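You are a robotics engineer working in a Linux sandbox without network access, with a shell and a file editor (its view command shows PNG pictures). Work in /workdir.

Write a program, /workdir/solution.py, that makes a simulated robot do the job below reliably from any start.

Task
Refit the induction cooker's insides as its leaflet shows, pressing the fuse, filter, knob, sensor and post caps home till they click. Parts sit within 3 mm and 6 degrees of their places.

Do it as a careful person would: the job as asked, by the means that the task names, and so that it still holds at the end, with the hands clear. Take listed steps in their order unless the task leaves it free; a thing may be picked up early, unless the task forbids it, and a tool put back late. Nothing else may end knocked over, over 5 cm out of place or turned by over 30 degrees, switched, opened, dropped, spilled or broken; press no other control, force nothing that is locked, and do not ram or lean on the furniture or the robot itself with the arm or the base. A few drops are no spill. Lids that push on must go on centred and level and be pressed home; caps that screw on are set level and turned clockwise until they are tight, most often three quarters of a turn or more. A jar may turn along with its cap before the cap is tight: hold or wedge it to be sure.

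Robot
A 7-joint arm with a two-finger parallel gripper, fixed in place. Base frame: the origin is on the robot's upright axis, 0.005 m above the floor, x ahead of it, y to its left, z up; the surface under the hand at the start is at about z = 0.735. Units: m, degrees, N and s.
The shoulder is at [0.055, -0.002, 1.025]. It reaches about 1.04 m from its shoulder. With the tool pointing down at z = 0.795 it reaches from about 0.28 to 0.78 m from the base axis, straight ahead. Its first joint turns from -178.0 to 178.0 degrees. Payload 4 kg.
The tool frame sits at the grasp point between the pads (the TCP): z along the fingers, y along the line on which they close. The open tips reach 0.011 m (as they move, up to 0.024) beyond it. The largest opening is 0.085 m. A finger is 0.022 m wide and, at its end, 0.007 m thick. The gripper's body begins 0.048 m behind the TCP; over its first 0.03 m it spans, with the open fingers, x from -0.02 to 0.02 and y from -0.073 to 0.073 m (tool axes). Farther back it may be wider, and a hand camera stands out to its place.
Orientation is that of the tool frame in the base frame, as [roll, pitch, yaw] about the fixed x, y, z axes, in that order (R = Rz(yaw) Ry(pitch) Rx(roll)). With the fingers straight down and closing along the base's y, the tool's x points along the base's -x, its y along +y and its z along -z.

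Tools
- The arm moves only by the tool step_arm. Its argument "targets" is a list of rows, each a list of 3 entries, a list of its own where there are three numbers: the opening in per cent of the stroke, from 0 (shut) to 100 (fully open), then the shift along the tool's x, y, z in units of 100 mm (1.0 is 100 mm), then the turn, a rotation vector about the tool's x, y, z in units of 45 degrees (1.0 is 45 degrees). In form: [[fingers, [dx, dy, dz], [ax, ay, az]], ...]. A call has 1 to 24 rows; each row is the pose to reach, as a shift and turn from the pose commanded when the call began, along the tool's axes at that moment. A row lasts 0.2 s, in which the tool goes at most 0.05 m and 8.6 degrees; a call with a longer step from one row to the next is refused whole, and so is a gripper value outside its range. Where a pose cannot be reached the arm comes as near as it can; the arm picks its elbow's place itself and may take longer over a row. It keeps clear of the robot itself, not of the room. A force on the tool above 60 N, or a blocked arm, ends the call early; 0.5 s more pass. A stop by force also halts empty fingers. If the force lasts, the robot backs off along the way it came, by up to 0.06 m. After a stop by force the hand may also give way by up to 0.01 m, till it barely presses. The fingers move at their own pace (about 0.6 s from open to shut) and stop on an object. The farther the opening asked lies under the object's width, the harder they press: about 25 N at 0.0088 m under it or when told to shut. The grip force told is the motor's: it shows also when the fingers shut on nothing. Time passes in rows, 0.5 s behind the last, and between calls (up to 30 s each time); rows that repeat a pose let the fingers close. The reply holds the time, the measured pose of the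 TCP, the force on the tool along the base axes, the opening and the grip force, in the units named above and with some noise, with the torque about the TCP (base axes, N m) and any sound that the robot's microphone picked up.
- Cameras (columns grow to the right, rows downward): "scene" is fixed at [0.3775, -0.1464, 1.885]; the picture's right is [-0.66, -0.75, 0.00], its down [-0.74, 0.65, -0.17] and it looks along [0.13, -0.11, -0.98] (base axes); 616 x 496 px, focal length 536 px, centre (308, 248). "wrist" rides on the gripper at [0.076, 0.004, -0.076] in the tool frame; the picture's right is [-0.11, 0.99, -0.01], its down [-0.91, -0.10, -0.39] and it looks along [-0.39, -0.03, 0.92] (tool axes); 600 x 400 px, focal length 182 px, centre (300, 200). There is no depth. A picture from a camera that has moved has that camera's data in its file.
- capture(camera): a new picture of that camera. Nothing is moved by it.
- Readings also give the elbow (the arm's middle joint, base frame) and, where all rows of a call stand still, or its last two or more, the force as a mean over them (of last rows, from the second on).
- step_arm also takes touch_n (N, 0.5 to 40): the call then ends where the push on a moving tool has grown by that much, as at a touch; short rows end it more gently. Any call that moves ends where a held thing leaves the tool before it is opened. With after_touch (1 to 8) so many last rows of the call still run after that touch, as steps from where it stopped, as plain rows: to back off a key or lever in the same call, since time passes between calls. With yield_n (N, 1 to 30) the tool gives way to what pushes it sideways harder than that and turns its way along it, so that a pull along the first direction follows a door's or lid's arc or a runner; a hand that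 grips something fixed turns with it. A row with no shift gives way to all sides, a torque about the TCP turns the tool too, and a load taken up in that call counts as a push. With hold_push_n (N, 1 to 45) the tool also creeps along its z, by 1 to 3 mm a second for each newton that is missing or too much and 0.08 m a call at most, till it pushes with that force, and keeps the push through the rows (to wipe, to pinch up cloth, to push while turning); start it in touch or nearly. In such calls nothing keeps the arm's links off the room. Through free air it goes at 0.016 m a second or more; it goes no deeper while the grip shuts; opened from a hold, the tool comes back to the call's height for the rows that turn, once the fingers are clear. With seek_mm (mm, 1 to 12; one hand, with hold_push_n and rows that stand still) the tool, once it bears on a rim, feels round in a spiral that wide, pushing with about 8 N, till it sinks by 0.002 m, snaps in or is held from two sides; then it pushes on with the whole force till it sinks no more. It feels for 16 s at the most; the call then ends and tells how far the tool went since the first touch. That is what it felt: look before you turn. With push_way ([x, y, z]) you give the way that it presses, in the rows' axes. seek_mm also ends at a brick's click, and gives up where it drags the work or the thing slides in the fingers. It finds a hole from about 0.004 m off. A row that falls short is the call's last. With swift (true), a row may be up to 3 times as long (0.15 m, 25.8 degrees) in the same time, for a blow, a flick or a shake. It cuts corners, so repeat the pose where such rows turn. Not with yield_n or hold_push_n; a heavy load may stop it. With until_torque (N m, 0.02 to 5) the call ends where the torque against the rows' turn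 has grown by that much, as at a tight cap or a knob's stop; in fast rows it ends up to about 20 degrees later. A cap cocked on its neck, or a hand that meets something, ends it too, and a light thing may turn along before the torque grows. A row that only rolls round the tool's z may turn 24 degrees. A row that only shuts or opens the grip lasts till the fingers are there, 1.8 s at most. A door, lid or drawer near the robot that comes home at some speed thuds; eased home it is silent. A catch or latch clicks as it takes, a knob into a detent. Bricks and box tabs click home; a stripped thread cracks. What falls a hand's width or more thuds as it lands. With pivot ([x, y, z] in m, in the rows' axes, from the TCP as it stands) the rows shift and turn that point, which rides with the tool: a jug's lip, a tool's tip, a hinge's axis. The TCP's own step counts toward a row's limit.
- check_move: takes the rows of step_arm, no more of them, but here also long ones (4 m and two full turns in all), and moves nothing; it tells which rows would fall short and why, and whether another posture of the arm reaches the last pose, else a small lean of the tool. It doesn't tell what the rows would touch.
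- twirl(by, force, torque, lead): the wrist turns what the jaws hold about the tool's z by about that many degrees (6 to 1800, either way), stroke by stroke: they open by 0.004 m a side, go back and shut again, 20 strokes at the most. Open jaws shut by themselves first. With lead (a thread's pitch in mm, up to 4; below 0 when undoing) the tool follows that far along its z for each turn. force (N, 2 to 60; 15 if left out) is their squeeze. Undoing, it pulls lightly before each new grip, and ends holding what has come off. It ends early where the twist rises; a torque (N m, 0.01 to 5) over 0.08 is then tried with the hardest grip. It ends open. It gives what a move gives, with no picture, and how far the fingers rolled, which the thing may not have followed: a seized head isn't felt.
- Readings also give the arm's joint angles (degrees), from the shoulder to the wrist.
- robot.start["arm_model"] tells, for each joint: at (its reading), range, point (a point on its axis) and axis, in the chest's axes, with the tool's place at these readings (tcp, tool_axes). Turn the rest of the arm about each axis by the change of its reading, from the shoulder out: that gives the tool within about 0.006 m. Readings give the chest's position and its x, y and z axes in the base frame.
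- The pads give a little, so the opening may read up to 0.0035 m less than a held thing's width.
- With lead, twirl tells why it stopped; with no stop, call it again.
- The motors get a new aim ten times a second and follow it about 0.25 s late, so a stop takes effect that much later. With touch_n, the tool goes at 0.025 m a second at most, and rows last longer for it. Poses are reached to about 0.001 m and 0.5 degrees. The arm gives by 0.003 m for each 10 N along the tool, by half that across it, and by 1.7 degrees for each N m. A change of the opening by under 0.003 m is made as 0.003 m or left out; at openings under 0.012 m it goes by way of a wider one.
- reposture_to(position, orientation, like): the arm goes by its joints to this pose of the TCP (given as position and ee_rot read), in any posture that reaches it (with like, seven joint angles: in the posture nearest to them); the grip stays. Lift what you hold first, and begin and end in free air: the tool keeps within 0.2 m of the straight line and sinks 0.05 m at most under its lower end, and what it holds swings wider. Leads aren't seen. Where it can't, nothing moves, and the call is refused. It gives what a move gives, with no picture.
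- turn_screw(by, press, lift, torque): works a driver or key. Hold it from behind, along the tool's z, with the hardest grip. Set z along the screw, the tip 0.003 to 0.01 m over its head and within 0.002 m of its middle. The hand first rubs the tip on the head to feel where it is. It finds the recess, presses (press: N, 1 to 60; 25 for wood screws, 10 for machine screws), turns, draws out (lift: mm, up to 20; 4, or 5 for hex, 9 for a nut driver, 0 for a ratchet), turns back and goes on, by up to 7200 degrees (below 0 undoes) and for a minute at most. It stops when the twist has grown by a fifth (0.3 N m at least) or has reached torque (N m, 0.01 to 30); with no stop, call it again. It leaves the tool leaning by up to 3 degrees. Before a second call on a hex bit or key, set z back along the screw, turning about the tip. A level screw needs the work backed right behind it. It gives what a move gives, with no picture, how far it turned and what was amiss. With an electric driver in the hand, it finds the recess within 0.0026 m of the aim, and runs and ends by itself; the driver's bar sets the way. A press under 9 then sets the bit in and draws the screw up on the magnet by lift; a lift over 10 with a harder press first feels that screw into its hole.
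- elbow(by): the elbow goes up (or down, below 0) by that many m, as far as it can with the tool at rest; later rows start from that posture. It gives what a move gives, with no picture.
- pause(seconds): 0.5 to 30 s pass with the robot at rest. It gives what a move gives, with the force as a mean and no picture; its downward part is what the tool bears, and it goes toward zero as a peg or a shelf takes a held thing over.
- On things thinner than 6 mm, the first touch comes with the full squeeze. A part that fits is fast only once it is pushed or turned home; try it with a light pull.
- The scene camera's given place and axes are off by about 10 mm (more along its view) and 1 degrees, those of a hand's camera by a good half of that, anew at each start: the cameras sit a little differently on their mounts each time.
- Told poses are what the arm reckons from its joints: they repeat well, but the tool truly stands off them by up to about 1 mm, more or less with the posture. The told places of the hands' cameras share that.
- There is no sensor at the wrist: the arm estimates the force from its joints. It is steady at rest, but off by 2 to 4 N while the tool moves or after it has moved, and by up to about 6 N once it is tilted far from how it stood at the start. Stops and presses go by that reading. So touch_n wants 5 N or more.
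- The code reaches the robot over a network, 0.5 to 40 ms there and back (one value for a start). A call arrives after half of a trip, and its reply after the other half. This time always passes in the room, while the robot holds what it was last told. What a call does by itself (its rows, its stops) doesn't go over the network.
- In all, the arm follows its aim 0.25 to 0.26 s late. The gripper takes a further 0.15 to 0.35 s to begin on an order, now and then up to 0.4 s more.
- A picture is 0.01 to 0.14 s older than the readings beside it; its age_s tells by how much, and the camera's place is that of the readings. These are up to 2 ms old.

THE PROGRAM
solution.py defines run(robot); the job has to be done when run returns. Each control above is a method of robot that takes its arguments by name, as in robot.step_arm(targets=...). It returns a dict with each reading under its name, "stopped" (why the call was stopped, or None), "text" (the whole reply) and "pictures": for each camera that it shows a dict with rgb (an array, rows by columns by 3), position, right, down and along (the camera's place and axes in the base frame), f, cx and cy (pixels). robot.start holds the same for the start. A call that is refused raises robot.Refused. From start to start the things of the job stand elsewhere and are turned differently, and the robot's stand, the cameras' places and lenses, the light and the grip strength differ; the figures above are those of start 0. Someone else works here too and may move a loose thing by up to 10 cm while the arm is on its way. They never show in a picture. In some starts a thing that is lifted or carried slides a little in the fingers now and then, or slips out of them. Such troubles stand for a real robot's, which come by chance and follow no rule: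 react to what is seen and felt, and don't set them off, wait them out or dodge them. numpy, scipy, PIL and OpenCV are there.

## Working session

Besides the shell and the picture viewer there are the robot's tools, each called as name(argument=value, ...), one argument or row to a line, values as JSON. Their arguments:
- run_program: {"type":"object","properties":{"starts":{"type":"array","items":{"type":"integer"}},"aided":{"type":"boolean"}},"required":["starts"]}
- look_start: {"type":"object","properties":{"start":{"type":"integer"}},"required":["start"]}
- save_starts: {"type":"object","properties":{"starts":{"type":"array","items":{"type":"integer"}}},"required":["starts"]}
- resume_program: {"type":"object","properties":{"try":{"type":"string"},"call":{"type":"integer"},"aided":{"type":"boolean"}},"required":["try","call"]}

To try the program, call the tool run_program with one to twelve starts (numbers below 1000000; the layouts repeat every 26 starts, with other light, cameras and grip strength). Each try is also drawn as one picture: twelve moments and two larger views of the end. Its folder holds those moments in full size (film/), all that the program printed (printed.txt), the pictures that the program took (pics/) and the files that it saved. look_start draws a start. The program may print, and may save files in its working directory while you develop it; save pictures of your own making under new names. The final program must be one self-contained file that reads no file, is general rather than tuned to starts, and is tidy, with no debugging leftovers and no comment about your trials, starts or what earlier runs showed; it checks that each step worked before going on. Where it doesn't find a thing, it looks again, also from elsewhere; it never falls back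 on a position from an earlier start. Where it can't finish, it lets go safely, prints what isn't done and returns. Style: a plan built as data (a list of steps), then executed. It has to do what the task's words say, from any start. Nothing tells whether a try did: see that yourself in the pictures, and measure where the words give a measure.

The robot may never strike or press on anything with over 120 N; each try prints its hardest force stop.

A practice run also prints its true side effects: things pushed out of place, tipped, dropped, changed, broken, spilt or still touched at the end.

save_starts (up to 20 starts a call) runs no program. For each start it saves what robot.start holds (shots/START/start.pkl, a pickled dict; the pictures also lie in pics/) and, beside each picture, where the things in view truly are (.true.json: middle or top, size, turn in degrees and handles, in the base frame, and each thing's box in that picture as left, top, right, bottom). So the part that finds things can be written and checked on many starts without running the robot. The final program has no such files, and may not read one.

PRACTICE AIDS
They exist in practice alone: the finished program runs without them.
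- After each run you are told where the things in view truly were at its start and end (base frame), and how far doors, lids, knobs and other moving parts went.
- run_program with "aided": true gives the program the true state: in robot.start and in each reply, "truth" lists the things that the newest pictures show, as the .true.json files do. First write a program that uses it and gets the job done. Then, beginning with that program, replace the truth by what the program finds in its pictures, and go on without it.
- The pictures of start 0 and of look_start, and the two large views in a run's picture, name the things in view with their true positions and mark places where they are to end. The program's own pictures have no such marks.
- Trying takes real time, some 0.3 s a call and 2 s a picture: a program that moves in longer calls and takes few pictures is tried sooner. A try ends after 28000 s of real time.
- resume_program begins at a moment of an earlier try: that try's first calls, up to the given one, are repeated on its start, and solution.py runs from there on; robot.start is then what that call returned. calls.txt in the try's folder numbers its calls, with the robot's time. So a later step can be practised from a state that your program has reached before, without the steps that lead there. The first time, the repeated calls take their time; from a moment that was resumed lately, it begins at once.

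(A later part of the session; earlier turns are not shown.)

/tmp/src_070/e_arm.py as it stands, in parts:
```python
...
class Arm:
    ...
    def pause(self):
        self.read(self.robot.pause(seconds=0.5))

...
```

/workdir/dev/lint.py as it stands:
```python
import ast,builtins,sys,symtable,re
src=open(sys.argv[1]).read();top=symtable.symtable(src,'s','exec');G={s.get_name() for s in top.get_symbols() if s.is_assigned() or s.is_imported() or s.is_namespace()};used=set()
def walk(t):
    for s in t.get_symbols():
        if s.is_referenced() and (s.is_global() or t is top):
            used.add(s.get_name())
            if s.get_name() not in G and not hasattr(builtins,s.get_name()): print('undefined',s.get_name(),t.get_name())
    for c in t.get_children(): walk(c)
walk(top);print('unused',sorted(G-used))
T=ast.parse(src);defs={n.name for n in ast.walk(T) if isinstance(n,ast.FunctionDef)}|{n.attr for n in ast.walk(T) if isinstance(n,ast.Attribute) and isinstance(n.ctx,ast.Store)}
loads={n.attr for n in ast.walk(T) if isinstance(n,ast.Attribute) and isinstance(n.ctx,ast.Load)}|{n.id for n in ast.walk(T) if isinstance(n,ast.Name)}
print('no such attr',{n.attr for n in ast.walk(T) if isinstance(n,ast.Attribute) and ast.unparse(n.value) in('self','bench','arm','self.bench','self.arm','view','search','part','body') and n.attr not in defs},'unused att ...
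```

```bash
cd /workdir && cat dev/build.sh dev/final.sh; ls dev | tr '\n' ' '; cat dev/common.py; cat dev/sum.py
```

```text
cd /workdir; cat src/*.py dev/hooks.py > solution.py; python3 dev/lint.py solution.py
cd /workdir; cat src/*.py | grep -v '^ *note(' > solution.py; python3 dev/lint.py solution.py; awk 'length>120{print FILENAME": "FNR": long"}' solution.py
aided.py ba.py bd.sh bs.sh build.sh cal1.py cal2.py clips.py common.py crop.py drop.py dropped.py ed.py endcheck.py expo.py f_job_old.txt final.sh fl.sh fu.py fu10.py fu11.py fu2.py fu3.py fu4.py fu5.py fu6.py fu7.py fu8.py fu9.py fz.sh hand1.py hand2.py hooks.py hs.py jt.py lay.py leaf.py leaf2.py leaf3.py lf3.py lfset.py lint.py marg.py marg2.py mk.py mont.py ortho.py ov.py ovf.py pmodels.py pr.py pr2.py refine.py res.py sheet.py short.py show.py sl.py st.py sum.py t0.py t1.py t10.py t11.py t12.py t13.py t14.py t2.py t3.py t3s.py t4.py t5.py t6.py t7.py t8.py t9.py tab.py tones.py x1.py x2.py xlib.py import pickle,sys,os,glob,json,time
for f in sorted(glob.glob('/workdir/src/*.py')): exec(compile(open(f).read(),f,'exec'))
np.set_printoptions(precision=2,suppress=True,linewidth=200)
def draw(view,body,outl,N=450,half=None,c=None,sup=None,gamma=.7):
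    P=view.camera();c=body.middle if c is None else c;half=half or norm(body.shape.high-body.shape.low)*.56+6
    z=c-view.eye;D=norm(z);z/=D;x=unit(np.cross(z,view.told[:3,1]));y=np.cross(z,x);f=N/2*D/half
    H=P[:,:3]@np.array([x,y,z]).T@inv(np.array([[f,0,N/2],[0,f,N/2],[0,0,1]]))
    im=cv2.warpPerspective((255*(view.rgb[:,:,::-1]/255)**gamma).astype(np.uint8),H,(N,N),flags=cv2.INTER_CUBIC|cv2.WARP_INVERSE_MAP)
    for k,u in enumerate(project(inv(H)@P@body.frame,outl.points)):
        if 0<=u.min() and u.max()<N-1: im[int(u[1]+.5),int(u[0]+.5)]=(0,255,255) if sup is None or sup[k]>.4 else (255,0,255)
    return im
def sheet(ims,c,out='/workdir/v/a.png'):
    ims=list(ims)
    while len(ims)%c: ims.append(ims[0]*0)
    cv2.imwrite(out,np.vstack([np.hstack(ims[i:i+c]) for i in range(0,len(ims),c)]))
def tool_of(r):
    T=pose(np.array(r['position'])*1000);T[:3,:3]=Rotation.from_euler('xyz',r['ee_rot'],degrees=True).as_matrix();return T
KINDS={k.name:k for k in list(globals().values()) if isinstance(k,Kind)}
def load_shots(d):
    S=pickle.load(open(d+'/shots.pkl','rb'));F=sorted(glob.glob(d+'/pics/*.png'),key=lambda f:int(os.path.basename(f).split('_')[0]))[2:]
    for s,f in zip(S,F): s['file']=f
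    return S
def shot_view(s):
    p=dict(s['picture'],rgb=cv2.imread(s['file'])[:,:,::-1]);v=View(p,cam(s['lens'],s.get('tones')))
    if s['camera']=='wrist': v.hand=hand(s['tool'],s['opening'])
    return v
def shot_bodies(s,*keys): return [Body(KINDS[n],(s['tool'] if k=='held' else np.eye(4))@T,sc) for k in keys for n,T,sc in s[k]]
TRUE = {'cooker chassis': CHASSIS, 'power board': POWER_BOARD, 'heat sink': HEAT_SINK, 'cooling fan': FAN, 'display board': DISPLAY, 'induction coil': COIL, 'blue sleeve': SLEEVE, 'ceramic fuse': FUSE, 'mains filter': FILTER, 'red dial knob': KNOB, 'heat sensor': SENSOR, 'green post cap': CAP}
NAMES={id(k.shape):k.name for k in KINDS.values()}
def true_bodies(T):
    c=[o for o in T if 'chassis' in o['name']][0];S=(c['size'][0]+c['size'][1])/.52;Z=c['foot_top_z'][0]*1000
    B=[Body(TRUE[o['name']],at(o['centre'][0]*1000,o['centre'][1]*1000,Z+13.2*S*('fuse' in o['name']),o['yaw'])@at(y=12*S*('coil' in o['name'])),S) for o in T if o['name'] in TRUE]
    return B+[Body(CRADLE,x.pose@at(z=-13.2*S),S) for x in B if x.shape is FUSE.shape],S,Z
def start_shot(k):
    from scipy.optimize import least_squares
    st=pickle.load(open(f'/workdir/shots/{k}/start.pkl','rb'));T=json.load(open(f'/workdir/shots/{k}/pics/000_scene.true.json'))['things']
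    v=View(st['pictures']['scene'],Camera());t=[o for o in T if max(o['size'])<.1 and 'box' in o]
    lens=least_squares(lambda x:np.r_[(project(v.camera(x),np.array([o['centre'] for o in t])*1000)-[(np.add(o['box'][:2],o['box'][2:])-1)/2 for o in t]).ravel(),x/[10,10,15,1,1,1]*.5],np.zeros(6),loss='soft_l1').x
    return st,T,lens
def cam(lens,tones=None):
    c=Camera();c.lens[:]=lens
    if tones is not None: c.tones[:]=tones
    return c
def note(*a): pass
def parked(k):
    d=sorted(glob.glob(f'/workdir/runs/01[0-3]_start{k}'))[-1];S=load_shots(d);s=S[0]
    return dict(s['picture'],rgb=cv2.imread(s['file'])[:,:,::-1]),s['truth']
def bench_at(d,call):
    S=load_shots(d); s=[x for x in S if x['call']<=call][-1]; b=Bench(); first=next(x for x in S if x['loose'])
    b.cooker,b.loose,b.fixtures=(shot_bodies(s,k) for k in ('cooker','loose','fixtures')); b.table,b.scale=s['table'],b.cooker[0].scale
    b0=Bench(); b0.table=b.table; b0.loose=shot_bodies(first,'loose','cooker','fixtures'); b0.mark_ground(); b.ground=b0.ground
    return b,shot_view(s)
import sys,re
for d in sys.argv[1:]:
    print(d)
    for blk in open(d+'/log.txt').read().split('=====')[1:]:
        T=re.findall(r'\[(\d+) \d+\] (?:TROUBLE|GAVE) (.*)',blk);name=blk.split('\n')[0].strip()
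        if T: print('  ',name,'asides',blk.count('aside'),'|'.join(c+' '+t.replace('the '+name,'').replace('the ','').replace('is not where it was seen','notseen').replace('does not lie as it was seen','notlie').strip()[:34] for c,t in T))
```

```bash
cd /workdir && ls runs/071_start78022/film; grep -n "POSTS" src/b_models.py | head -3; for n in 584 631 664; do python3 -c "
import json;d=json.load(open('runs/071_start78022/pics/${n}_wrist.json'));print(d['position'],d['along'])"; done; cat dev/hooks.py; sed -n '/def cap_shape/,/^$/p' src/b_models.py
```

```text
00_0s.png
01_32s.png
02_94s.png
03_121s.png
04_170s.png
05_217s.png
06_302s.png
07_378s.png
08_527s.png
09_656s.png
10_854s.png
11_910s.png
9:POSTS = ((-88, 33), (88, 33), (0, -81))
39:    for x, y in POSTS:
69:    for x, y in POSTS:
[0.3767, -0.4832, 0.9311] [0.2723, 0.2474, -0.9298]
[0.3585, -0.5537, 0.938] [-0.2675, -0.0536, -0.9621]
[0.2982, -0.4663, 0.9463] [-0.0476, 0.1525, -0.9871]


# ---- development hooks
import pickle, time, traceback
np.set_printoptions(precision=2, suppress=True, linewidth=200)
LOG = open('log.txt', 'w'); JOINTS = open('joints.txt', 'w'); SHOTS = []; CALLS = [0]
KINDS = {k.name: k for k in list(globals().values()) if isinstance(k, Kind)}
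NAMES = {id(k.shape): k.name for k in KINDS.values()}
def note(*a):
    print('[%d %.0f]' % (CALLS[0], time.process_time()), *[('%.3f' % x if isinstance(x, float) else x) for x in a], file=LOG, flush=True)
class Spy:
    def __init__(s, r): s.r = r; s.start = r.start; s.Refused = r.Refused; s.bench = None
    def __getattr__(s, n):
        f = getattr(s.r, n)
        def g(**k):
            CALLS[0] += 1
            r = f(**k)
            if n == 'capture':
                F = FIT[0]; b = F.bench; cam = getattr(F, k['camera']); dump = lambda l: [(x.kind.name, x.pose.copy(), x.scale) for x in l]
                p = dict(r['pictures'][k['camera']]); del p['rgb']
                SHOTS.append(dict(call=CALLS[0], camera=k['camera'], picture=p, truth=r.get('truth'), lens=cam.lens.copy(), tones=cam.tones.copy(), tool=F.arm.pose.copy(), opening=F.arm.opening,
                                  cooker=dump(b.cooker), loose=dump(b.loose), fixtures=dump(b.fixtures), held=dump([F.held] if F.held else []), table=b.table))
            else:
                extra = {x: r[x] for x in r if x not in s.start and x not in ('text', 'stopped', 'pictures', 'truth', 'mean force', 'stops so far') and 'stopped in' not in x and 'joints allow' not in x}
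                print(CALLS[0], n, r['joint angles'], r['position'], file=JOINTS, flush=True)
                if extra or r.get('stopped'): note('   >>', n, {x: k[x] for x in k if x not in ('targets', 'push_way')}, str(r.get('stopped')).split('the force on the tool changed')[0][:200], extra)
            return r
        return g

TRUE = {'cooker chassis': CHASSIS, 'power board': POWER_BOARD, 'heat sink': HEAT_SINK, 'cooling fan': FAN, 'display board': DISPLAY, 'induction coil': COIL, 'blue sleeve': SLEEVE, 'ceramic fuse': FUSE, 'mains filter': FILTER, 'red dial knob': KNOB, 'heat sensor': SENSOR, 'green post cap': CAP}
def true_offset(part, R):
    c = [o for o in SHOTS[-1]['truth'] or [] if TRUE.get(o['name']) is part.kind]
    o = min(c, key=lambda o: norm(np.array(o['centre']) * 1000 - part.middle), default=None)
    return o and ((np.array(o['centre']) * 1000 - part.middle) @ R, o.get('tilt')) or ''
FIT = []
_init, _run = Fitter.__init__, run
def _new(self, robot): FIT.append(self); _init(self, robot)
Fitter.__init__ = _new
def run(robot):
    try: _run(Spy(robot))
    except Exception:
        note(traceback.format_exc()); print(traceback.format_exc()[-300:])
    pickle.dump(SHOTS, open('shots.pkl', 'wb'))
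def cap_shape():
    return Shape([rod(0, 0, 8.3, 0, 14.8, "lime"), *underside(4, "hole")], 0.5)
```

```bash
cd /workdir && cmp solution.py /tmp/solution_070.py && echo same; cat > solution.py <<'EOF'
def run(robot):
    print({k: v for k, v in robot.start.items() if k not in ('pictures', 'truth', 'arm_model')})
EOF
```

```text
same
```

resume_program(
  try="071_start78022",
  call=587,
)

```text
start 78022: the program ran to its end; ended at 859 s after 0 calls; force stops 0; side effects: wc clip1 is still touched; picture: runs/072_start78022/film.png
truly, at the start (base frame, m): cooker chassis middle [0.337, -0.48, 0.781], turned -130.0 degrees; power board middle [0.625, -0.38, 0.764], turned 44.0 degrees; heat sink middle [0.488, -0.317, 0.763], turned -130.0 degrees; cooling fan middle [0.554, -0.23, 0.759], turned -39.0 degrees; display board middle [0.422, -0.176, 0.76], turned -148.0 degrees; induction coil middle [0.174, -0.812, 0.759], turned 73.0 degrees; blue sleeve middle [0.099, -0.598, 0.764], turned -38.0 degrees; blue sleeve middle [-0.004, -0.654, 0.764], turned 29.0 degrees; blue sleeve middle [0.187, -0.6, 0.764], turned 171.0 degrees; ceramic fuse middle [0.574, -0.124, 0.763], turned -131.0 degrees; mains filter middle [-0.066, -0.658, 0.762], turned -156.0 degrees; red dial knob middle [0.46, -0.211, 0.758], turned -152.0 degrees; heat sensor middle [0.115, -0.556, 0.759], turned 67.0 degrees; green post cap middle [0.268, -0.697, 0.758], turned 45.0 degrees; green post cap middle [-0.006, -0.758, 0.758], turned 102.0 degrees; green post cap middle [0.542, -0.598, 0.758], turned 36.0 degrees
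truly, at the end (base frame, m): cooker chassis middle [0.337, -0.48, 0.781], turned -130.0 degrees; power board middle [0.406, -0.538, 0.778], turned -130.0 degrees; heat sink middle [0.452, -0.509, 0.78], turned 49.0 degrees; cooling fan middle [0.346, -0.414, 0.767], turned -41.0 degrees; display board middle [0.245, -0.402, 0.774], turned -130.0 degrees; induction coil middle [0.334, -0.478, 0.806], turned -130.0 degrees; blue sleeve middle [0.305, -0.571, 0.783], turned -19.0 degrees; blue sleeve middle [0.421, -0.433, 0.783], turned -169.0 degrees; ceramic fuse middle [0.355, -0.573, 0.776], turned 50.0 degrees; mains filter middle [0.273, -0.5, 0.771], turned -130.0 degrees; red dial knob middle [0.215, -0.438, 0.781], turned 105.0 degrees; heat sensor middle [0.344, -0.487, 0.817], turned 102.0 degrees; green post cap middle [0.421, -0.433, 0.81], turned -13.0 degrees; green post cap middle [0.304, -0.571, 0.812], turned -139.0 degrees; green post cap middle [0.542, -0.598, 0.758], turned 36.0 degrees; cooker leaflet middle [0.625, -0.72, 0.873], turned -137.0 degrees
{'stopped': "stopped in row 15: the force on the tool changed by as much as was asked; the commanded pose now lies on the row's line, as far along as the tool got", 'text': "time_s: 859.5\nposition: [0.301, -0.5727, 0.8329]\nee_rot: [179.8, -12.0, 19.8]\nwrist_force: [-0.9, -1.0, 1.8]\nmoment: [0.26, -0.05, 0.07]\ngripper_width: 0.0172\nfinger_force: 31.1\njoint angles: [-86.2, 57.4, -30.7, 61.9, 14.9, 64.9, 82.0]\nelbow: [0.0769, -0.3519, 1.2539]\njoints allow a turn about the tool's z of: [290.0, -110.0]\nchest position: [0.0001, 0.0001, 1.0247]\nchest axes: [[1.0, 0.0, 0.0], [0.0, 1.0, 0.0], [0.0, 0.0, 1.0]]\nstopped in row 15: the force on the tool changed by as much as was asked; the commanded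 pose now lies on the row's line, as far along as the tool got", 'time_s': 859.5, 'position': [0.301, -0.5727, 0.8329], 'ee_rot': [179.8, -12.0, 19.8], 'wrist_force': [-0.9, -1.0, 1.8], 'moment': [0.26, -0.05, 0.07], 'gripper_width': 0.0172, 'finger_force': 31.1, 'joint angles': [-86.2, 57.4, -30.7, 61.9, 14.9, 64.9, 82.0], 'elbow': [0.0769, -0.3519, 1.2539], "joints allow a turn about the tool's z of": [290.0, -110.0], 'chest position': [0.0001, 0.0001, 1.0247], 'chest axes': [[1.0, 0.0, 0.0], [0.0, 1.0, 0.0], [0.0, 0.0, 1.0]], 'stopped in row 15': "the force on the tool changed by as much as was asked; the commanded pose now lies on the row's line, as far along as the tool got"}
```

```bash
cd /workdir && cat > solution.py <<'EOF'
def show(r):
    print({k: r.get(k) for k in ('time_s', 'position', 'wrist_force', 'gripper_width', 'heard', 'stopped')})
def caps(r):
    print([(o['name'], o['centre'], {k: v for k, v in o.items() if k not in ('name', 'centre', 'box', 'size')}) for o in r.get('truth') or [] if 'cap' in o['name']])
def run(robot):
    show(robot.start)
    caps(robot.capture(camera='wrist'))
    show(robot.pause(seconds=0.5))
    caps(robot.capture(camera='wrist'))
    show(robot.step_arm(targets=[[100 * 26.6 / 85, [0, 0, 0], [0, 0, 0]]] * 2))
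    caps(robot.capture(camera='wrist'))
    show(robot.step_arm(targets=[[100 * 26.6 / 85, [0, 0, -0.056 * k], [0, 0, 0]] for k in range(1, 6)]))
    caps(robot.capture(camera='wrist'))
    caps(robot.capture(camera='scene'))
EOF
```

```text
(no output)
```

resume_program(
  try="071_start78022",
  call=587,
  aided=true,
)

```text
start 78022: the program ran to its end; ended at 863 s after 8 calls; force stops 0; side effects: none; picture: runs/073_start78022/film.png
truly, at the start (base frame, m): cooker chassis middle [0.337, -0.48, 0.781], turned -130.0 degrees; power board middle [0.625, -0.38, 0.764], turned 44.0 degrees; heat sink middle [0.488, -0.317, 0.763], turned -130.0 degrees; cooling fan middle [0.554, -0.23, 0.759], turned -39.0 degrees; display board middle [0.422, -0.176, 0.76], turned -148.0 degrees; induction coil middle [0.174, -0.812, 0.759], turned 73.0 degrees; blue sleeve middle [0.099, -0.598, 0.764], turned -38.0 degrees; blue sleeve middle [-0.004, -0.654, 0.764], turned 29.0 degrees; blue sleeve middle [0.187, -0.6, 0.764], turned 171.0 degrees; ceramic fuse middle [0.574, -0.124, 0.763], turned -131.0 degrees; mains filter middle [-0.066, -0.658, 0.762], turned -156.0 degrees; red dial knob middle [0.46, -0.211, 0.758], turned -152.0 degrees; heat sensor middle [0.115, -0.556, 0.759], turned 67.0 degrees; green post cap middle [0.268, -0.697, 0.758], turned 45.0 degrees; green post cap middle [-0.006, -0.758, 0.758], turned 102.0 degrees; green post cap middle [0.542, -0.598, 0.758], turned 36.0 degrees
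truly, at the end (base frame, m): cooker chassis middle [0.337, -0.48, 0.781], turned -130.0 degrees; power board middle [0.406, -0.538, 0.778], turned -130.0 degrees; heat sink middle [0.452, -0.509, 0.78], turned 49.0 degrees; cooling fan middle [0.346, -0.414, 0.767], turned -41.0 degrees; display board middle [0.245, -0.402, 0.774], turned -130.0 degrees; induction coil middle [0.334, -0.478, 0.806], turned -130.0 degrees; blue sleeve middle [0.421, -0.433, 0.783], turned -169.0 degrees; ceramic fuse middle [0.355, -0.573, 0.776], turned 50.0 degrees; mains filter middle [0.273, -0.5, 0.771], turned -130.0 degrees; red dial knob middle [0.215, -0.438, 0.781], turned 105.0 degrees; heat sensor middle [0.344, -0.487, 0.817], turned 102.0 degrees; green post cap middle [0.421, -0.433, 0.81], turned -13.0 degrees; green post cap middle [0.304, -0.571, 0.812], turned -139.0 degrees; green post cap middle [0.542, -0.598, 0.758], turned 36.0 degrees; cooker leaflet middle [0.625, -0.72, 0.873], turned -137.0 degrees
{'time_s': 859.5, 'position': [0.301, -0.5727, 0.8329], 'wrist_force': [-0.9, -1.0, 1.8], 'gripper_width': 0.0172, 'heard': None, 'stopped': "stopped in row 15: the force on the tool changed by as much as was asked; the commanded pose now lies on the row's line, as far along as the tool got"}
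[('green post cap', [0.421, -0.433, 0.81], {'yaw': -13.0, 'tilt': 0, 'foot_top_z': [0.803, 0.818]}), ('green post cap', [0.304, -0.571, 0.812], {'yaw': -139.0, 'tilt': 0, 'foot_top_z': [0.804, 0.819]}), ('green post cap', [0.542, -0.598, 0.758], {'yaw': 36.0, 'tilt': 0, 'foot_top_z': [0.75, 0.765]})]
{'time_s': 860.5, 'position': [0.301, -0.5727, 0.8329], 'wrist_force': [-0.8, -0.9, 1.7], 'gripper_width': 0.0172, 'heard': None, 'stopped': None}
[('green post cap', [0.421, -0.433, 0.81], {'yaw': -13.0, 'tilt': 0, 'foot_top_z': [0.803, 0.818]}), ('green post cap', [0.304, -0.571, 0.812], {'yaw': -139.0, 'tilt': 0, 'foot_top_z': [0.804, 0.819]}), ('green post cap', [0.542, -0.598, 0.758], {'yaw': 36.0, 'tilt': 0, 'foot_top_z': [0.75, 0.765]})]
{'time_s': 861.9, 'position': [0.301, -0.5727, 0.8329], 'wrist_force': [-0.6, -1.0, 1.0], 'gripper_width': 0.0264, 'heard': 'snap', 'stopped': None}
[('green post cap', [0.421, -0.433, 0.81], {'yaw': -13.0, 'tilt': 0, 'foot_top_z': [0.803, 0.818]}), ('green post cap', [0.304, -0.571, 0.812], {'yaw': -139.0, 'tilt': 0, 'foot_top_z': [0.804, 0.819]}), ('green post cap', [0.542, -0.598, 0.758], {'yaw': 36.0, 'tilt': 0, 'foot_top_z': [0.75, 0.765]})]
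{'time_s': 863.4, 'position': [0.2949, -0.5747, 0.8608], 'wrist_force': [-0.4, -1.1, -1.5], 'gripper_width': 0.0264, 'heard': None, 'stopped': None}
[('green post cap', [0.421, -0.433, 0.81], {'yaw': -13.0, 'tilt': 0, 'foot_top_z': [0.803, 0.818]}), ('green post cap', [0.304, -0.571, 0.812], {'yaw': -139.0, 'tilt': 0, 'foot_top_z': [0.804, 0.819]}), ('green post cap', [0.542, -0.598, 0.758], {'yaw': 36.0, 'tilt': 0, 'foot_top_z': [0.75, 0.765]})]
[('green post cap', [0.421, -0.433, 0.81], {'yaw': -13.0, 'tilt': 0, 'foot_top_z': [0.803, 0.818]}), ('green post cap', [0.304, -0.571, 0.812], {'yaw': -139.0, 'tilt': 0, 'foot_top_z': [0.804, 0.819]}), ('green post cap', [0.542, -0.598, 0.758], {'yaw': 36.0, 'tilt': 0, 'foot_top_z': [0.75, 0.765]})]
```

```bash
cd /workdir && cat > solution.py <<'EOF'
import numpy as np
from scipy.spatial.transform import Rotation
def show(r):
    print({k: r.get(k) for k in ('position', 'wrist_force', 'gripper_width', 'heard')}, bool(r.get('stopped')))
def caps(r):
    print([(o['centre'], o['foot_top_z']) for o in r.get('truth') or [] if 'cap' in o['name'] or 'coil' in o['name']])
def run(robot):
    up = Rotation.from_euler('xyz', robot.start['ee_rot'], degrees=True).as_matrix()[2] / 100
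    show(robot.step_arm(targets=[[0, [0, 0, 0], [0, 0, 0]]] * 2))
    show(robot.step_arm(targets=[[0, (up * 0.5 * k).tolist(), [0, 0, 0]] for k in range(1, 7)]))
    show(robot.pause(seconds=0.5))
    caps(robot.capture(camera='wrist'))
    show(robot.step_arm(targets=[[0, [0, 0, 0], [0, 0, 0]]] * 10, hold_push_n=16, push_way=(-up * 100).tolist()))
    caps(robot.capture(camera='wrist'))
EOF
```

```text
(no output)
```

resume_program(
  try="071_start78022",
  call=589,
  aided=true,
)

```text
start 78022: the program ran to its end; ended at 868 s after 6 calls; force stops 0; side effects: wc clip1 is still touched; picture: runs/074_start78022/film.png
truly, at the start (base frame, m): cooker chassis middle [0.337, -0.48, 0.781], turned -130.0 degrees; power board middle [0.625, -0.38, 0.764], turned 44.0 degrees; heat sink middle [0.488, -0.317, 0.763], turned -130.0 degrees; cooling fan middle [0.554, -0.23, 0.759], turned -39.0 degrees; display board middle [0.422, -0.176, 0.76], turned -148.0 degrees; induction coil middle [0.174, -0.812, 0.759], turned 73.0 degrees; blue sleeve middle [0.099, -0.598, 0.764], turned -38.0 degrees; blue sleeve middle [-0.004, -0.654, 0.764], turned 29.0 degrees; blue sleeve middle [0.187, -0.6, 0.764], turned 171.0 degrees; ceramic fuse middle [0.574, -0.124, 0.763], turned -131.0 degrees; mains filter middle [-0.066, -0.658, 0.762], turned -156.0 degrees; red dial knob middle [0.46, -0.211, 0.758], turned -152.0 degrees; heat sensor middle [0.115, -0.556, 0.759], turned 67.0 degrees; green post cap middle [0.268, -0.697, 0.758], turned 45.0 degrees; green post cap middle [-0.006, -0.758, 0.758], turned 102.0 degrees; green post cap middle [0.542, -0.598, 0.758], turned 36.0 degrees
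truly, at the end (base frame, m): cooker chassis middle [0.337, -0.48, 0.781], turned -130.0 degrees; power board middle [0.406, -0.538, 0.778], turned -130.0 degrees; heat sink middle [0.452, -0.509, 0.78], turned 49.0 degrees; cooling fan middle [0.346, -0.414, 0.767], turned -41.0 degrees; display board middle [0.245, -0.402, 0.774], turned -130.0 degrees; induction coil middle [0.334, -0.478, 0.806], turned -130.0 degrees; blue sleeve middle [0.305, -0.571, 0.783], turned -19.0 degrees; blue sleeve middle [0.421, -0.433, 0.783], turned -169.0 degrees; ceramic fuse middle [0.355, -0.573, 0.776], turned 50.0 degrees; mains filter middle [0.273, -0.5, 0.771], turned -130.0 degrees; red dial knob middle [0.215, -0.438, 0.781], turned 105.0 degrees; heat sensor middle [0.344, -0.487, 0.817], turned 102.0 degrees; green post cap middle [0.421, -0.433, 0.81], turned -13.0 degrees; green post cap middle [0.304, -0.571, 0.812], turned -139.0 degrees; green post cap middle [0.542, -0.598, 0.758], turned 36.0 degrees; cooker leaflet middle [0.625, -0.72, 0.873], turned -137.0 degrees
{'position': [0.301, -0.5727, 0.8329], 'wrist_force': [-0.6, -1.2, 1.0], 'gripper_width': 0.0172, 'heard': None} False
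{'position': [0.301, -0.5727, 0.8329], 'wrist_force': [-0.5, -1.9, -4.1], 'gripper_width': 0.0172, 'heard': None} False
{'position': [0.3011, -0.5727, 0.8329], 'wrist_force': [-1.0, -1.5, -4.8], 'gripper_width': 0.0172, 'heard': None} False
[([0.334, -0.478, 0.806], [0.797, 0.816]), ([0.421, -0.433, 0.81], [0.803, 0.818]), ([0.304, -0.571, 0.812], [0.804, 0.819]), ([0.542, -0.598, 0.758], [0.75, 0.765])]
{'position': [0.301, -0.5727, 0.8329], 'wrist_force': [-4.9, 5.7, 16.2], 'gripper_width': 0.0172, 'heard': None} False
[([0.334, -0.478, 0.806], [0.797, 0.816]), ([0.421, -0.433, 0.81], [0.803, 0.818]), ([0.304, -0.571, 0.812], [0.804, 0.819]), ([0.542, -0.598, 0.758], [0.75, 0.765])]
```

```bash
cd /workdir && sh dev/build.sh
```

```text
unused ['NAMES']
no such attr set() unused attr {'__getattr__'}
```

run_program(
  starts=[78108,78076],
  aided=true,
)

```text
start 78108: the program ran to its end; ended at 2352 s after 934 calls; force stops 0; side effects: none; picture: runs/075_start78108/film.png
truly, at the start (base frame, m): cooker chassis middle [0.512, -0.401, 0.764], turned -123.0 degrees; power board middle [0.791, -0.264, 0.747], turned -142.0 degrees; heat sink middle [0.682, 0.049, 0.746], turned -114.0 degrees; cooling fan middle [0.624, -0.223, 0.742], turned 177.0 degrees; display board middle [0.55, -0.07, 0.742], turned -143.0 degrees; induction coil middle [0.309, -0.669, 0.742], turned -112.0 degrees; blue sleeve middle [0.3, -0.516, 0.747], turned 164.0 degrees; blue sleeve middle [0.294, -0.34, 0.747], turned -42.0 degrees; blue sleeve middle [0.359, -0.56, 0.747], turned -9.0 degrees; ceramic fuse middle [0.55, -0.19, 0.746], turned 45.0 degrees; mains filter middle [0.099, -0.563, 0.745], turned -123.0 degrees; red dial knob middle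 [0.206, -0.449, 0.74], turned -21.0 degrees; heat sensor middle [0.686, -0.08, 0.742], turned 34.0 degrees; green post cap middle [0.384, -0.233, 0.74], turned 140.0 degrees; green post cap middle [0.203, -0.533, 0.74], turned 60.0 degrees; green post cap middle [0.161, -0.557, 0.74], turned 164.0 degrees
truly, at the end (base frame, m): cooker chassis middle [0.512, -0.401, 0.764], turned -123.0 degrees; power board middle [0.59, -0.451, 0.762], turned -123.0 degrees; heat sink middle [0.631, -0.416, 0.763], turned 57.0 degrees; cooling fan middle [0.624, -0.223, 0.742], turned 177.0 degrees; display board middle [0.55, -0.07, 0.742], turned -143.0 degrees; induction coil middle [0.309, -0.669, 0.742], turned -112.0 degrees; blue sleeve middle [0.3, -0.516, 0.747], turned 164.0 degrees; blue sleeve middle [0.294, -0.34, 0.747], turned -42.0 degrees; blue sleeve middle [0.359, -0.56, 0.747], turned -9.0 degrees; ceramic fuse middle [0.624, -0.122, 0.738], turned -16.0 degrees; mains filter middle [0.099, -0.563, 0.745], turned -123.0 degrees; red dial knob middle [0.206, -0.449, 0.74], turned -21.0 degrees; heat sensor middle [0.686, -0.08, 0.742], turned 34.0 degrees; green post cap middle [0.384, -0.233, 0.74], turned 140.0 degrees; green post cap middle [0.203, -0.533, 0.74], turned 60.0 degrees; green post cap middle [0.161, -0.557, 0.74], turned 164.0 degrees
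Mishap: the power board does not lie as it was seen.
Mishap: the power board is not where it was seen.
Mishap: something is in the way.
Mishap: the power board does not lie as it was seen.
Mishap: the power board does not lie as it was seen.
Mishap: the heat sink does not lie as it was seen.
Mishap: the fuse is not where it was seen.
Mishap: something is in the way.
Mishap: the fuse is not where it was seen.
Mishap: the fuse is not where it was seen.
Mishap: the fuse is not where it was seen.
Mishap: the fuse is not where it was seen.
Mishap: the fuse is not where it was seen.
Mishap: the fuse is not where it was seen.
Mishap: the fuse is not where it was seen.
Mishap: the fuse is not where it was seen.
Mishap: the fuse is not where it was seen.
Mishap: the fuse is not where it was seen.
Stopped: the fuse could not be fitted. Not done: fuse, filter, fan, display board, knob, sleeve, sleeve, sleeve, coil, heat sensor, post cap, post cap, post cap.

start 78076: the program ran to its end; ended at 973 s after 655 calls; force stops 0; side effects: none; picture: runs/075_start78076/film.png
truly, at the start (base frame, m): cooker chassis middle [0.428, -0.52, 0.777], turned -151.0 degrees; power board middle [0.712, -0.378, 0.761], turned 5.0 degrees; heat sink middle [0.581, -0.317, 0.76], turned -150.0 degrees; cooling fan middle [0.612, -0.237, 0.756], turned 167.0 degrees; display board middle [0.501, -0.222, 0.757], turned -144.0 degrees; induction coil middle [0.209, -0.739, 0.756], turned -178.0 degrees; blue sleeve middle [0.227, -0.434, 0.761], turned -92.0 degrees; blue sleeve middle [0.249, -0.552, 0.761], turned 133.0 degrees; blue sleeve middle [0.062, -0.658, 0.761], turned -71.0 degrees; ceramic fuse middle [0.696, -0.208, 0.76], turned -117.0 degrees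; mains filter middle [0.37, -0.32, 0.759], turned -92.0 degrees; red dial knob middle [0.62, -0.108, 0.754], turned 45.0 degrees; heat sensor middle [0.022, -0.66, 0.756], turned -157.0 degrees; green post cap middle [0.162, -0.586, 0.754], turned 50.0 degrees; green post cap middle [0.546, -0.262, 0.754], turned 168.0 degrees; green post cap middle [0.057, -0.603, 0.754], turned -100.0 degrees
truly, at the end (base frame, m): cooker chassis middle [0.428, -0.52, 0.777], turned -151.0 degrees; power board middle [0.472, -0.597, 0.775], turned -151.0 degrees; heat sink middle [0.524, -0.587, 0.776], turned -151.0 degrees; cooling fan middle [0.459, -0.461, 0.764], turned 119.0 degrees; display board middle [0.37, -0.416, 0.771], turned -151.0 degrees; induction coil middle [0.426, -0.516, 0.803], turned -151.0 degrees; blue sleeve middle [0.388, -0.447, 0.779], turned 153.0 degrees; blue sleeve middle [0.366, -0.592, 0.779], turned -116.0 degrees; ceramic fuse middle [0.412, -0.611, 0.773], turned 29.0 degrees; mains filter middle [0.362, -0.516, 0.767], turned 29.0 degrees; red dial knob middle [0.33, -0.438, 0.778], turned 89.0 degrees; heat sensor middle [0.433, -0.528, 0.813], turned -132.0 degrees; green post cap middle [0.367, -0.592, 0.807], turned -10.0 degrees; green post cap middle [0.522, -0.505, 0.807], turned -160.0 degrees; green post cap middle [0.388, -0.448, 0.807], turned -50.0 degrees
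All parts are fitted.
```

```bash
cd /workdir && sed -n 1,110p runs/075_start78108/log.txt | cut -c1-230
```

```text
[3 6] rough [0.63 0.53] [ 508.06 -404.    771.49] 1.050
[3 10] leaflet [0.7  0.34] [ 665.14 -621.5   860.07] 0.960
[22 15] calibration [ 3.44  7.86  0.52 -0.13  0.2  -0.44] [ 490.23 -386.34  736.49] [  -0.13   -0.15 -122.14] 1.068 0.142
[22 19] calibration [ 4.42  7.75  0.5  -0.08 -0.11 -0.13] [ 512.74 -400.68  734.49] [   0.06   -0.05 -122.64] 1.080 0.406
[22 24] calibration [ 4.42  7.75  0.5  -0.08 -0.11 -0.13] [ 512.74 -400.69  734.49] [   0.06   -0.05 -122.64] 1.080 0.406
[22 29] calibration [ 4.42  7.75  0.5  -0.08 -0.11 -0.13] [ 512.74 -400.68  734.49] [   0.06   -0.05 -122.64] 1.080 0.406
[22 34] calibration [3.63 8.79 0.03 1.27 0.53 0.  ] [ 517.67 -400.44  730.91] [ 0.6   0.42 56.71] 1.077 0.084
[22 39] calibration [ 4.4   7.75  0.5  -0.08 -0.11 -0.14] [ 512.74 -400.69  734.49] [   0.06   -0.05 -122.63] 1.080 0.406
[25 41] scene lens [ -5.16   9.79 -35.2    0.49   0.05   1.06]
[25 45] leaflet [0.69 0.38] [ 671.44 -629.62  859.56] 1.000
[25 46] survey coil [0.87 0.47] [ 303.58 -675.99  743.99] [-0. -0.  1.]
[25 47] survey power board [0.82 0.64] [ 799.02 -259.39  749.23] [-0.  0.  1.]
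[25 54] survey display board [0.81 0.86] [551.58 -60.22 744.75] [-0. -0.  1.]
[25 55] survey fan [0.76 0.83] [ 627.58 -217.54  744.11] [-0. -0.  1.]
[25 57] survey filter [0.89 0.6 ] [  88.76 -566.28  747.34] [ 0. -0.  1.]
[25 58] survey fuse [0.69 0.64] [ 550.34 -184.09  744.22] [ 0. -0.  1.]
[25 64] survey heat sink [0.58 0.68] [687.35  62.57 747.93] [ 0. -0.  1.]
[25 65] survey knob [0.82 0.75] [ 198.13 -449.44  742.48] [-0.  0.  1.]
[25 66] survey sleeve [0.64 0.79] [ 354.85 -563.77  749.5 ] [ 0. -0.  1.]
[25 66] survey sleeve [0.69 0.71] [ 288.64 -337.57  749.5 ] [ 0. -0.  1.]
[25 66] survey sleeve [0.62 0.76] [ 294.49 -518.25  749.5 ] [ 0. -0.  1.]
[25 66] survey post cap [0.87 0.76] [ 151.43 -560.6   742.48] [0. 0. 1.]
[25 66] survey post cap [0.87 0.74] [ 194.8  -535.89  742.48] [-0.  0.  1.]
[25 66] survey post cap [0.84 0.7 ] [ 380.98 -227.8   742.48] [-0.  0.  1.]
[25 67] survey heat sensor [0.75 0.75] [691.1  -70.55 744.21] [0. 0. 1.]
[25 67] ===== power board
[30 68] inspect [1.26 0.77 0.49] [-9.7  -3.5   0.05] [-0. -0.  1.] (array([ 1.68, -1.12, -2.28]), 0)
[30 68] hold 41.108 1 ((np.float64(32.38549304885267), np.float64(42.38549304885267), 30), array([-19.84, 751.31, 775.15, -32.22,  -9.6 , -15.23]))
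[34 68] track [ 789.47 -261.53  749.29] 0.464
[37 68] track [ 789.34 -261.32  749.35] 0.369
[40 68] track [ 789.   -261.2   749.45] 0.277
[40 68] TROUBLE the power board does not lie as it was seen
[52 71] inspect [0.97 0.73 0.24] [ 1.33 -4.06 -0.19] [-0. -0.  1.] (array([ 0.67,  1.26, -2.25]), 0)
[52 71] TROUBLE the power board is not where it was seen
[56 71] cooker [ 0.11  0.06 -0.28] 0.008 0.714
[56 73] survey power board [0.82 0.64] [ 799.05 -259.37  749.23] [-0.  0.  1.]
[67 76] inspect [1.   0.68 0.32] [-9.95 -4.05  0.93] [0. 0. 1.] (array([ 1.91, -0.58, -3.16]), 0)
[80 79] examine [1.04 0.72 0.33] [-0. -0.  1.] (array([ 1.45, -0.64, -4.36]), 0)
[80 79] hold 47.527 1 ((np.float64(32.38549304885267), np.float64(42.38549304885267), 36), array([-21.26, 782.07, 770.92, -30.85, -12.14, -20.69]))
[84 79] track [ 788.43 -260.61  751.35] 0.355
[87 79] track [ 788.56 -260.34  751.31] 0.352
[90 79] track [ 788.36 -260.39  751.24] 0.331
[91 79] width 31.600 32.385
[98 79] held -0.675 0.025 0.262 0.404 31.600 (array([-3.65,  0.74, -4.45]), 0)
[98 80] cooker [ 0.94 -1.19  1.  ] -0.435 0.157 0.047
[102 80] cooker [ 0.03 -0.01 -0.11] -0.004 0.716
[107 80] held -0.438 0.127 0.283 0.404 31.600 (array([-3.98,  0.43, -4.44]), 0)
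[107 81] cooker [ 1.08 -1.06  0.77] -0.444 0.157 0.068
[111 81] cooker [ 0.   -0.01 -0.02] -0.000 0.715
[116 81] held -0.360 0.486 0.257 0.404 31.600 (array([-3.96,  0.51, -3.52]), 0)
[116 82] cooker [ 0.19 -0.67  1.96] -0.705 0.184 0.039
[120 82] cooker [ 0.03  0.01 -0.07] 0.003 0.714
[126 82]    >> step_arm {'touch_n': 10} stopped in row 14:  {}
[127 82]    >> step_arm {'touch_n': 12} stopped in row 6:  {}
[128 82]    >> step_arm {'touch_n': 14} stopped in row 6:  {}
[128 82] TROUBLE something is in the way
[133 88] aside [-17.89 737.21 769.46   2.89   1.21 -23.98] [-0. -0.  1.]
[139 88]    >> step_arm {'touch_n': 8} stopped in row 21:  {}
[140 88] lowered [-0.35 -0.09  1.54] -0.200
[146 88] cooker [-3.98  2.13 -0.03] 0.028 0.606
[146 89] seated [-0.1  -0.98  0.01] 2.920 0.035 0.030 0.026
[149 89] cooker [-0.76 -2.35  0.89] 0.009 0.649
[149 89] seated [ 0.27 -1.09 -0.05] 2.141 0.030 0.030 0.029
[152 89] cooker [ 4.62  0.23 -0.61] -0.027 0.711
[163 93] inspect [1.04 0.73 0.31] [ 3.12 -0.71  0.04] [-0. -0.  1.] (array([ 0.88, -0.29, -2.27]), 0)
[176 95] examine [0.89 0.65 0.25] [ 0. -0.  1.] (array([ 2.61,  0.3 , -2.29]), 0)
[176 95] hold 28.533 1 ((np.float64(32.38549304885267), np.float64(42.38549304885267), 18), array([-18.1 , 703.8 , 773.93,   2.89,   0.3 ,  -5.99]))
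[180 95] track [ 752.31 -210.16  749.34] 0.495
[183 95] track [ 752.23 -210.34  749.42] 0.306
[186 95] track [ 752.06 -211.06  749.48] 0.240
[186 95] TROUBLE the power board does not lie as it was seen
[191 96] cooker [-3.76  1.89 -0.1 ] 0.007 0.586
[191 96] seated [-0.04 -0.72 -0.02] 4.990 0.031 0.029 0.024
[194 96] cooker [-1.19 -2.04  0.74] 0.014 0.656
[194 96] seated [ 0.05 -0.65  0.01] 3.219 0.032 0.030 0.025
[197 96] cooker [ 4.94  0.14 -0.63] -0.015 0.708
[208 100] inspect [1.01 0.7  0.31] [ 1.17  0.61 -0.2 ] [-0.  0.  1.] (array([ 0.77, -0.55, -2.27]), 0)
[221 102] examine [0.9  0.64 0.26] [ 0. -0.  1.] (array([ 2.72,  0.21, -2.3 ]), 0)
[221 102] hold 36.627 1 ((np.float64(32.38549304885267), np.float64(42.38549304885267), 18), array([-18.1 , 703.69, 773.94,   2.98,   0.31,  -5.99]))
[225 102] track [ 752.25 -210.11  749.36] 0.466
[228 102] track [ 752.21 -210.31  749.45] 0.298
[231 103] track [ 752.04 -210.95  749.5 ] 0.226
[231 103] TROUBLE the power board does not lie as it was seen
[236 103] cooker [-3.83  2.01  0.03] -0.009 0.596
[236 103] seated [-0.2  -0.98  0.01] 5.580 0.029 0.032 0.024
[239 103] cooker [-0.84 -2.34  0.41] 0.017 0.658
[239 103] seated [ 0.16 -0.88 -0.03] 3.433 0.034 0.031 0.027
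[242 103] cooker [ 4.69  0.32 -0.52] -0.006 0.711
[253 107] inspect [1.01 0.71 0.3 ] [ 1.16  0.12 -0.23] [-0.  0.  1.] (array([ 0.8 , -0.17, -2.27]), 0)
[266 109] examine [0.92 0.66 0.25] [ 0. -0.  1.] (array([ 2.52,  0.33, -2.32]), 0)
[266 109] hold 42.616 1 ((np.float64(32.38549304885267), np.float64(42.38549304885267), 24), array([-17.96, 739.52, 768.24,   2.81,   0.59, -11.98]))
[270 109] track [ 750.88 -209.74  749.34] 0.443
[273 110] track [ 750.68 -209.92  749.4 ] 0.395
[276 110] track [ 750.62 -210.2   749.45] 0.303
[277 110] width 31.600 32.385
[284 110] held 1.438 0.342 0.339 0.452 31.600 (array([-3.42,  0.92, -2.51]), 0)
[284 111] cooker [-3.    1.35  0.99] -0.333 0.388 0.085
[287 111] held 1.029 0.019 0.288 0.452 31.600 (array([-3.53,  1.33, -2.8 ]), 0)
[287 111] cooker [-0.33  0.65  0.15] 0.314 0.475
[290 111]    >> step_arm {'touch_n': 8} stopped in row 10:  {}
[291 111] lowered [-1.38 -0.71  9.36] 2.300
[294 111] held 0.202 0.262 0.264 0.452 31.600 (array([-4.01,  1.02, -3.43]), 0)
[294 111] cooker [-0.02 -0.04 -0.02] -0.017 0.472
[297 111]    >> step_arm {'touch_n': 8} stopped in row 10:  {}
[298 111] lowered [-0.46  0.17  9.29] -1.300
[301 112] held -0.457 0.370 0.274 0.452 31.600 (array([-3.46,  0.81, -3.45]), 0)
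[301 112] cooker [-0.03  0.16 -0.3 ] -0.026 0.483
[304 112]    >> step_arm {'touch_n': 8} stopped in row 8:  {}
[305 112] lowered [0.35 0.25 9.6 ] 3.000
[308 112] held 0.842 0.766 0.272 0.452 31.600 (array([-3.25,  0.41, -3.86]), 0)
```

```bash
cd /workdir && cat src/c_view.py
```

```text
# ---------------------------------------------------------------- pictures and edge fitting

def tone(rgb):
    """Log brightness (halved), red over green and blue over yellow; shade changes only the first."""
    r, g, b = np.moveaxis(np.log(np.maximum(np.float32(rgb), 0) + 12), -1, 0)
    return np.stack([(r + g + b) / 6, r - g, b - (r + g) / 2], -1)


TONES = tone(list(COLOURS.values()))
VAGUE = np.isin(list(COLOURS), ("metal", "hole"))
SIDE_SHADE, HOLE_SHADE = 0.27, 0.15
EDGE_NOISE = 0.5
ASKEW = (5, 5, 5, 15, 15, 15)


class Camera:
    """What is learnt about a camera: the shift and turn that correct its told place, and how it shows colours."""

    def __init__(self):
        self.lens, self.tones = np.zeros(6), TONES.copy()


def sample(image, pixels, how=cv2.INTER_LINEAR):
    return cv2.remap(image, pixels.astype(np.float32), None, how)


class Body:
    """A thing of some kind at a pose."""

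    def __init__(self, kind, where, scale=1.0):
        self.kind, self.shape, self.pose, self.scale = kind, kind.shape, where, scale

    @property
    def frame(self):
        return self.pose * [self.scale, self.scale, self.scale, 1]

    @property
    def middle(self):
        return apply(self.frame, self.shape.middle)

    @property
    def corners(self):
        return apply(self.frame, self.shape.corners)

    @property
    def radius(self):
        return norm(self.shape.high - self.shape.low) * self.scale / 2

    @property
    def foot(self):
        return np.r_[self.middle[:2], self.corners[:, 2].min()]

    @property
    def is_upright(self):
        return self.pose[2, 2] > 0.9

    @property
    def period(self):
        """The turn about the upright after which it looks the same."""
        return self.kind.period if abs(self.pose[2, 2]) > 0.9 else 360

    @property
    def is_level(self):
        return abs(self.pose[2, 0]) < 0.004 if self.kind is FUSE else abs(self.pose[2, :3]).max() > 0.99999

    @property
    def play(self):
        """The spread of its pose: on a level surface it can only shift and turn."""
        return (10, 10, 0.03, 0.01, 0.01, 0.01 if self.period == ROUND else 10) if self.is_level else ASKEW

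    def posed(self, where):
        return Body(self.kind, where, self.scale)

    def cast(self, eye, rays):
        back = inv(self.frame)
        depth, solid, normal = self.shape.cast(apply(back, eye), rays @ back[:3, :3].T)
        colours = np.array([list(COLOURS).index(s.colour) for s in self.shape.solids])
        return depth, colours[solid], normal @ self.pose[:3, :3].T

    def gap(self, other, limit):
        """The room between two bodies (below 0: they overlap), up to limit."""
        apart = cdist(*(apply(b.frame, b.shape.centres) for b in (self, other)))
        if (apart > np.add.outer(self.shape.radii * self.scale, other.shape.radii * other.scale) + limit).all():
            return limit
        return min(a.shape.gap(apply(inv(a.frame) @ b.frame, b.shape.sparse), limit / a.scale) * a.scale
                   for a, b in ((self, other), (other, self)))

    def is_near(self, other, distance):
        return self.gap(other, distance + 1) < distance

    def overlaps(self, other):
        core = Body(self.kind, self.pose @ pose(self.shape.middle * self.scale / 2), self.scale / 2)
        return core.gap(other, 0) < -0.4


def hand(tool, opening):
    return Body(Kind("hand", hand_shape(round(opening, 1)), 360, ()), tool)


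class View:
    """A picture, with the hand as it stood if that is in it."""

    def __init__(self, picture, camera, gripper=None):
        self.rgb, self.lens, self.tones, self.hand = np.float32(picture["rgb"]), camera.lens, camera.tones, gripper
        axes = np.transpose([picture[name] for name in ("right", "down", "along")])
        self.told = pose(np.array(picture["position"]) * 1000, turn_of(axes))
        self.optics = np.array([picture["f"], picture["cx"] - 0.5, picture["cy"] - 0.5])

    def camera(self, lens=None):
        lens = self.lens if lens is None else lens
        f, cx, cy = self.optics
        return np.array([[f, 0, cx, 0], [0, f, cy, 0], [0, 0, 1, 0]]) @ inv(self.told @ pose(lens[:3], lens[3:6]))

    @property
    def eye(self):
        return apply(self.told, self.lens[:3])

    def rays(self, pixels, lens=None):
        return np.c_[pixels, np.ones(len(pixels))] @ inv(self.camera(lens)[:, :3]).T

    def shows(self, pixels, margin=4):
        return ((pixels > margin) & (pixels < np.array(self.rgb.shape[1::-1]) - 1 - margin)).all(-1)

    def trace(self, pixels, bodies):
        """What the pixels would show of the bodies: depth, body's number, colour's number and normal."""
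        rays, n = self.rays(pixels), len(pixels)
        depth, owner, colour, normal = np.full(n, 1e5), np.full(n, -1), np.zeros(n, int), np.zeros((n, 3))
        for k, body in enumerate(bodies):
            t, paint, face = body.cast(self.eye, rays)
            first = t < depth
            depth[first], owner[first], colour[first], normal[first] = t[first], k, paint[first], face[first]
        return depth, owner, colour, normal


class Outline:
    """The points on a body's edges that a view should show, with the change of colour expected across them."""

    def __init__(self, body, view, others=(), pitch=1.5):
        shape, P = body.shape, view.camera() @ body.frame
        sight = apply(inv(body.frame), view.eye) - shape.points
        a, b = (sight * shape.face_a).sum(1) > 0, (sight * shape.face_b).sum(1) > 0
        index = np.flatnonzero((a != b) | (a & shape.creased))
        pixels = project(P, shape.points[index])
        step = project(P, shape.points[index] + shape.tangents[index] * shape.spacing) - pixels
        keep = view.shows(pixels) & (shape.rank[index] * pitch < norm(step, axis=1))
        points, pixels, across = shape.points[index[keep]], pixels[keep], unit(step[keep])[:, ::-1] * [1, -1]
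        bodies = [body, *others] + ([view.hand] if view.hand not in (None, body) else [])
        traced = view.trace(np.vstack([pixels + 0.2 * across, pixels - 0.2 * across]), bodies)
        depth, owner, colour, normal = (v.reshape(2, len(points), *v.shape[1:]) for v in traced)
        distance = apply(P, points)[:, 2]
        slack = 2.5 * distance / view.optics[0]
        differs = ((colour[0] != colour[1]) | ((normal[0] * normal[1]).sum(1) < 0.8)
                   | (abs(depth[0] - depth[1]) > 4 * slack))
        keep = differs & ((owner == 0) & (abs(depth - distance) < slack)).any(0) & (depth > distance - slack).all(0)
        self.view, self.points, self.across = view, points[keep], across[keep]
        self.contrast = np.subtract(*view.tones[colour[:, keep]])
        self.plain = (norm(self.contrast, axis=1) > 0.25) & ~VAGUE[colour[:, keep]].any(0)

    def match(self, P, window):
        """For each point, the likeliest edge within the window (pixels) and how much it is to be trusted."""
        pixels = project(P, self.points)
        if not len(pixels):
            return pixels, np.zeros(0)
        steps = np.arange(-np.ceil(2 * window) - 3, np.ceil(2 * window) + 4) / 2
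        line = pixels[:, None] + steps[:, None] * self.across[:, None]
        along = self.across[:, None, ::-1] * [0.5, -0.5]
        profile = sum(sample(self.view.rgb, line + k * along, cv2.INTER_CUBIC) for k in (-1, 1)) / 2
        light = np.maximum(profile, 0) ** 2 / (2 * np.maximum(profile.mean((1, 2), keepdims=True), 20))
        slope = norm(light[:, 2:] - light[:, :-2], axis=2)
        before, here, after = slope[:, :-2], slope[:, 1:-1], slope[:, 2:]
        tones = tone(profile)
        alike = (unit(tones[:, 4:] - tones[:, :-4]) * unit(self.contrast)[:, None]).sum(2)
        agrees = np.where(self.plain[:, None], np.clip(2 * alike - 0.4, 0, 1), min(1, 1.5 / window))
        strength = here ** 2 / (here ** 2 + (6 + 0.1 * profile[:, 2:-2].mean(2)) ** 2)
        trust = ((here >= before) & (here > after)) * strength * agrees
        best = np.arange(len(pixels)), (trust * np.sqrt(here) * np.exp(-(steps[2:-2] / window) ** 2)).argmax(1)
        bend = np.minimum(before[best] - 2 * here[best] + after[best], -1e-6)
        offset = steps[2:-2][best[1]] + np.clip((before[best] - after[best]) / bend / 4, -0.25, 0.25)
        return pixels + offset[:, None] * self.across, trust[best] ** 2


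def fit_edges(outlines, cameras, x, spread, windows):
    """Adjust x, expected within spread of 0, till the outlines lie on edges under the projections cameras(x).

    Returns x, its covariance and, for each outline, how well each of its points is borne out.
    """
    x, spread = np.array(x, float), np.array(spread, float)
    for window in windows:
        start = np.array(cameras(x))
        slopes = np.stack([(np.array(cameras(x + 1e-3 * e)) - start) / 1e-3 for e in np.eye(len(x))], -1)
        rows, misses, trusts = [], [], []
        for outline, P, slope in zip(outlines, start, slopes):
            found, trust = outline.match(P, window)
            points, pixels = np.c_[outline.points, np.ones(len(found))], project(P, outline.points)
            line = np.c_[outline.across, -(outline.across * pixels).sum(1)] / (points @ P[2])[:, None]
            rows.append((line[:, :, None] * points[:, None]).reshape(-1, 12) @ slope.reshape(12, -1))
            misses.append(((found - pixels) * outline.across).sum(1))
            trusts.append(trust)
        J, miss, trust, step = np.vstack(rows), np.hstack(misses), np.hstack(trusts), 0 * x
        for _ in range(5):
            weight = trust / (1 + ((miss - J @ step) / (0.6 * window)) ** 2) ** 2 / EDGE_NOISE ** 2
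            covariance = inv((J.T * weight) @ J + np.diag(spread ** -2))
            step = covariance @ (J.T @ (weight * miss) - x / spread ** 2)
        x += step
    return x, covariance, [np.sqrt(t) * np.exp(-((m - r @ step) / 0.7) ** 2) for r, m, t in zip(rows, misses, trusts)]


def share(support):
    return sum(s.sum() for s in support) / (sum(map(len, support)) + 3)


Fit = namedtuple("Fit", "move support")
# The stages of a fit, each with the windows (pixels) in which edges are sought.
NEAR = ((3, 2), (1.5, 1, 1))
FAR_OFF = ((7, 5, 4), *NEAR)


def fit(bodies, views, spread, others=(), axes=np.eye(4), stages=NEAR):
    """The move that brings the bodies, as one, onto their edges; it is expected within spread, given in the axes."""
    centre = shifted(axes, bodies[0].middle - axes[:3, 3])
    x = np.zeros(6)

    def move(x):
        return centre @ pose(x[:3], x[3:]) @ inv(centre)

    def cameras(x):
        return [P @ body.frame for P in [view.camera() @ move(x) for view in views] for body in bodies]

    for windows in stages:
        now = [body.posed(move(x) @ body.pose) for body in bodies]
        outlines = [Outline(body, view, [b for b in (*now, *others) if b is not body])
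                    for view in views for body in now]
        x, _, support = fit_edges(outlines, cameras, x, spread, windows)
    return Fit(move(x), share(support))
```

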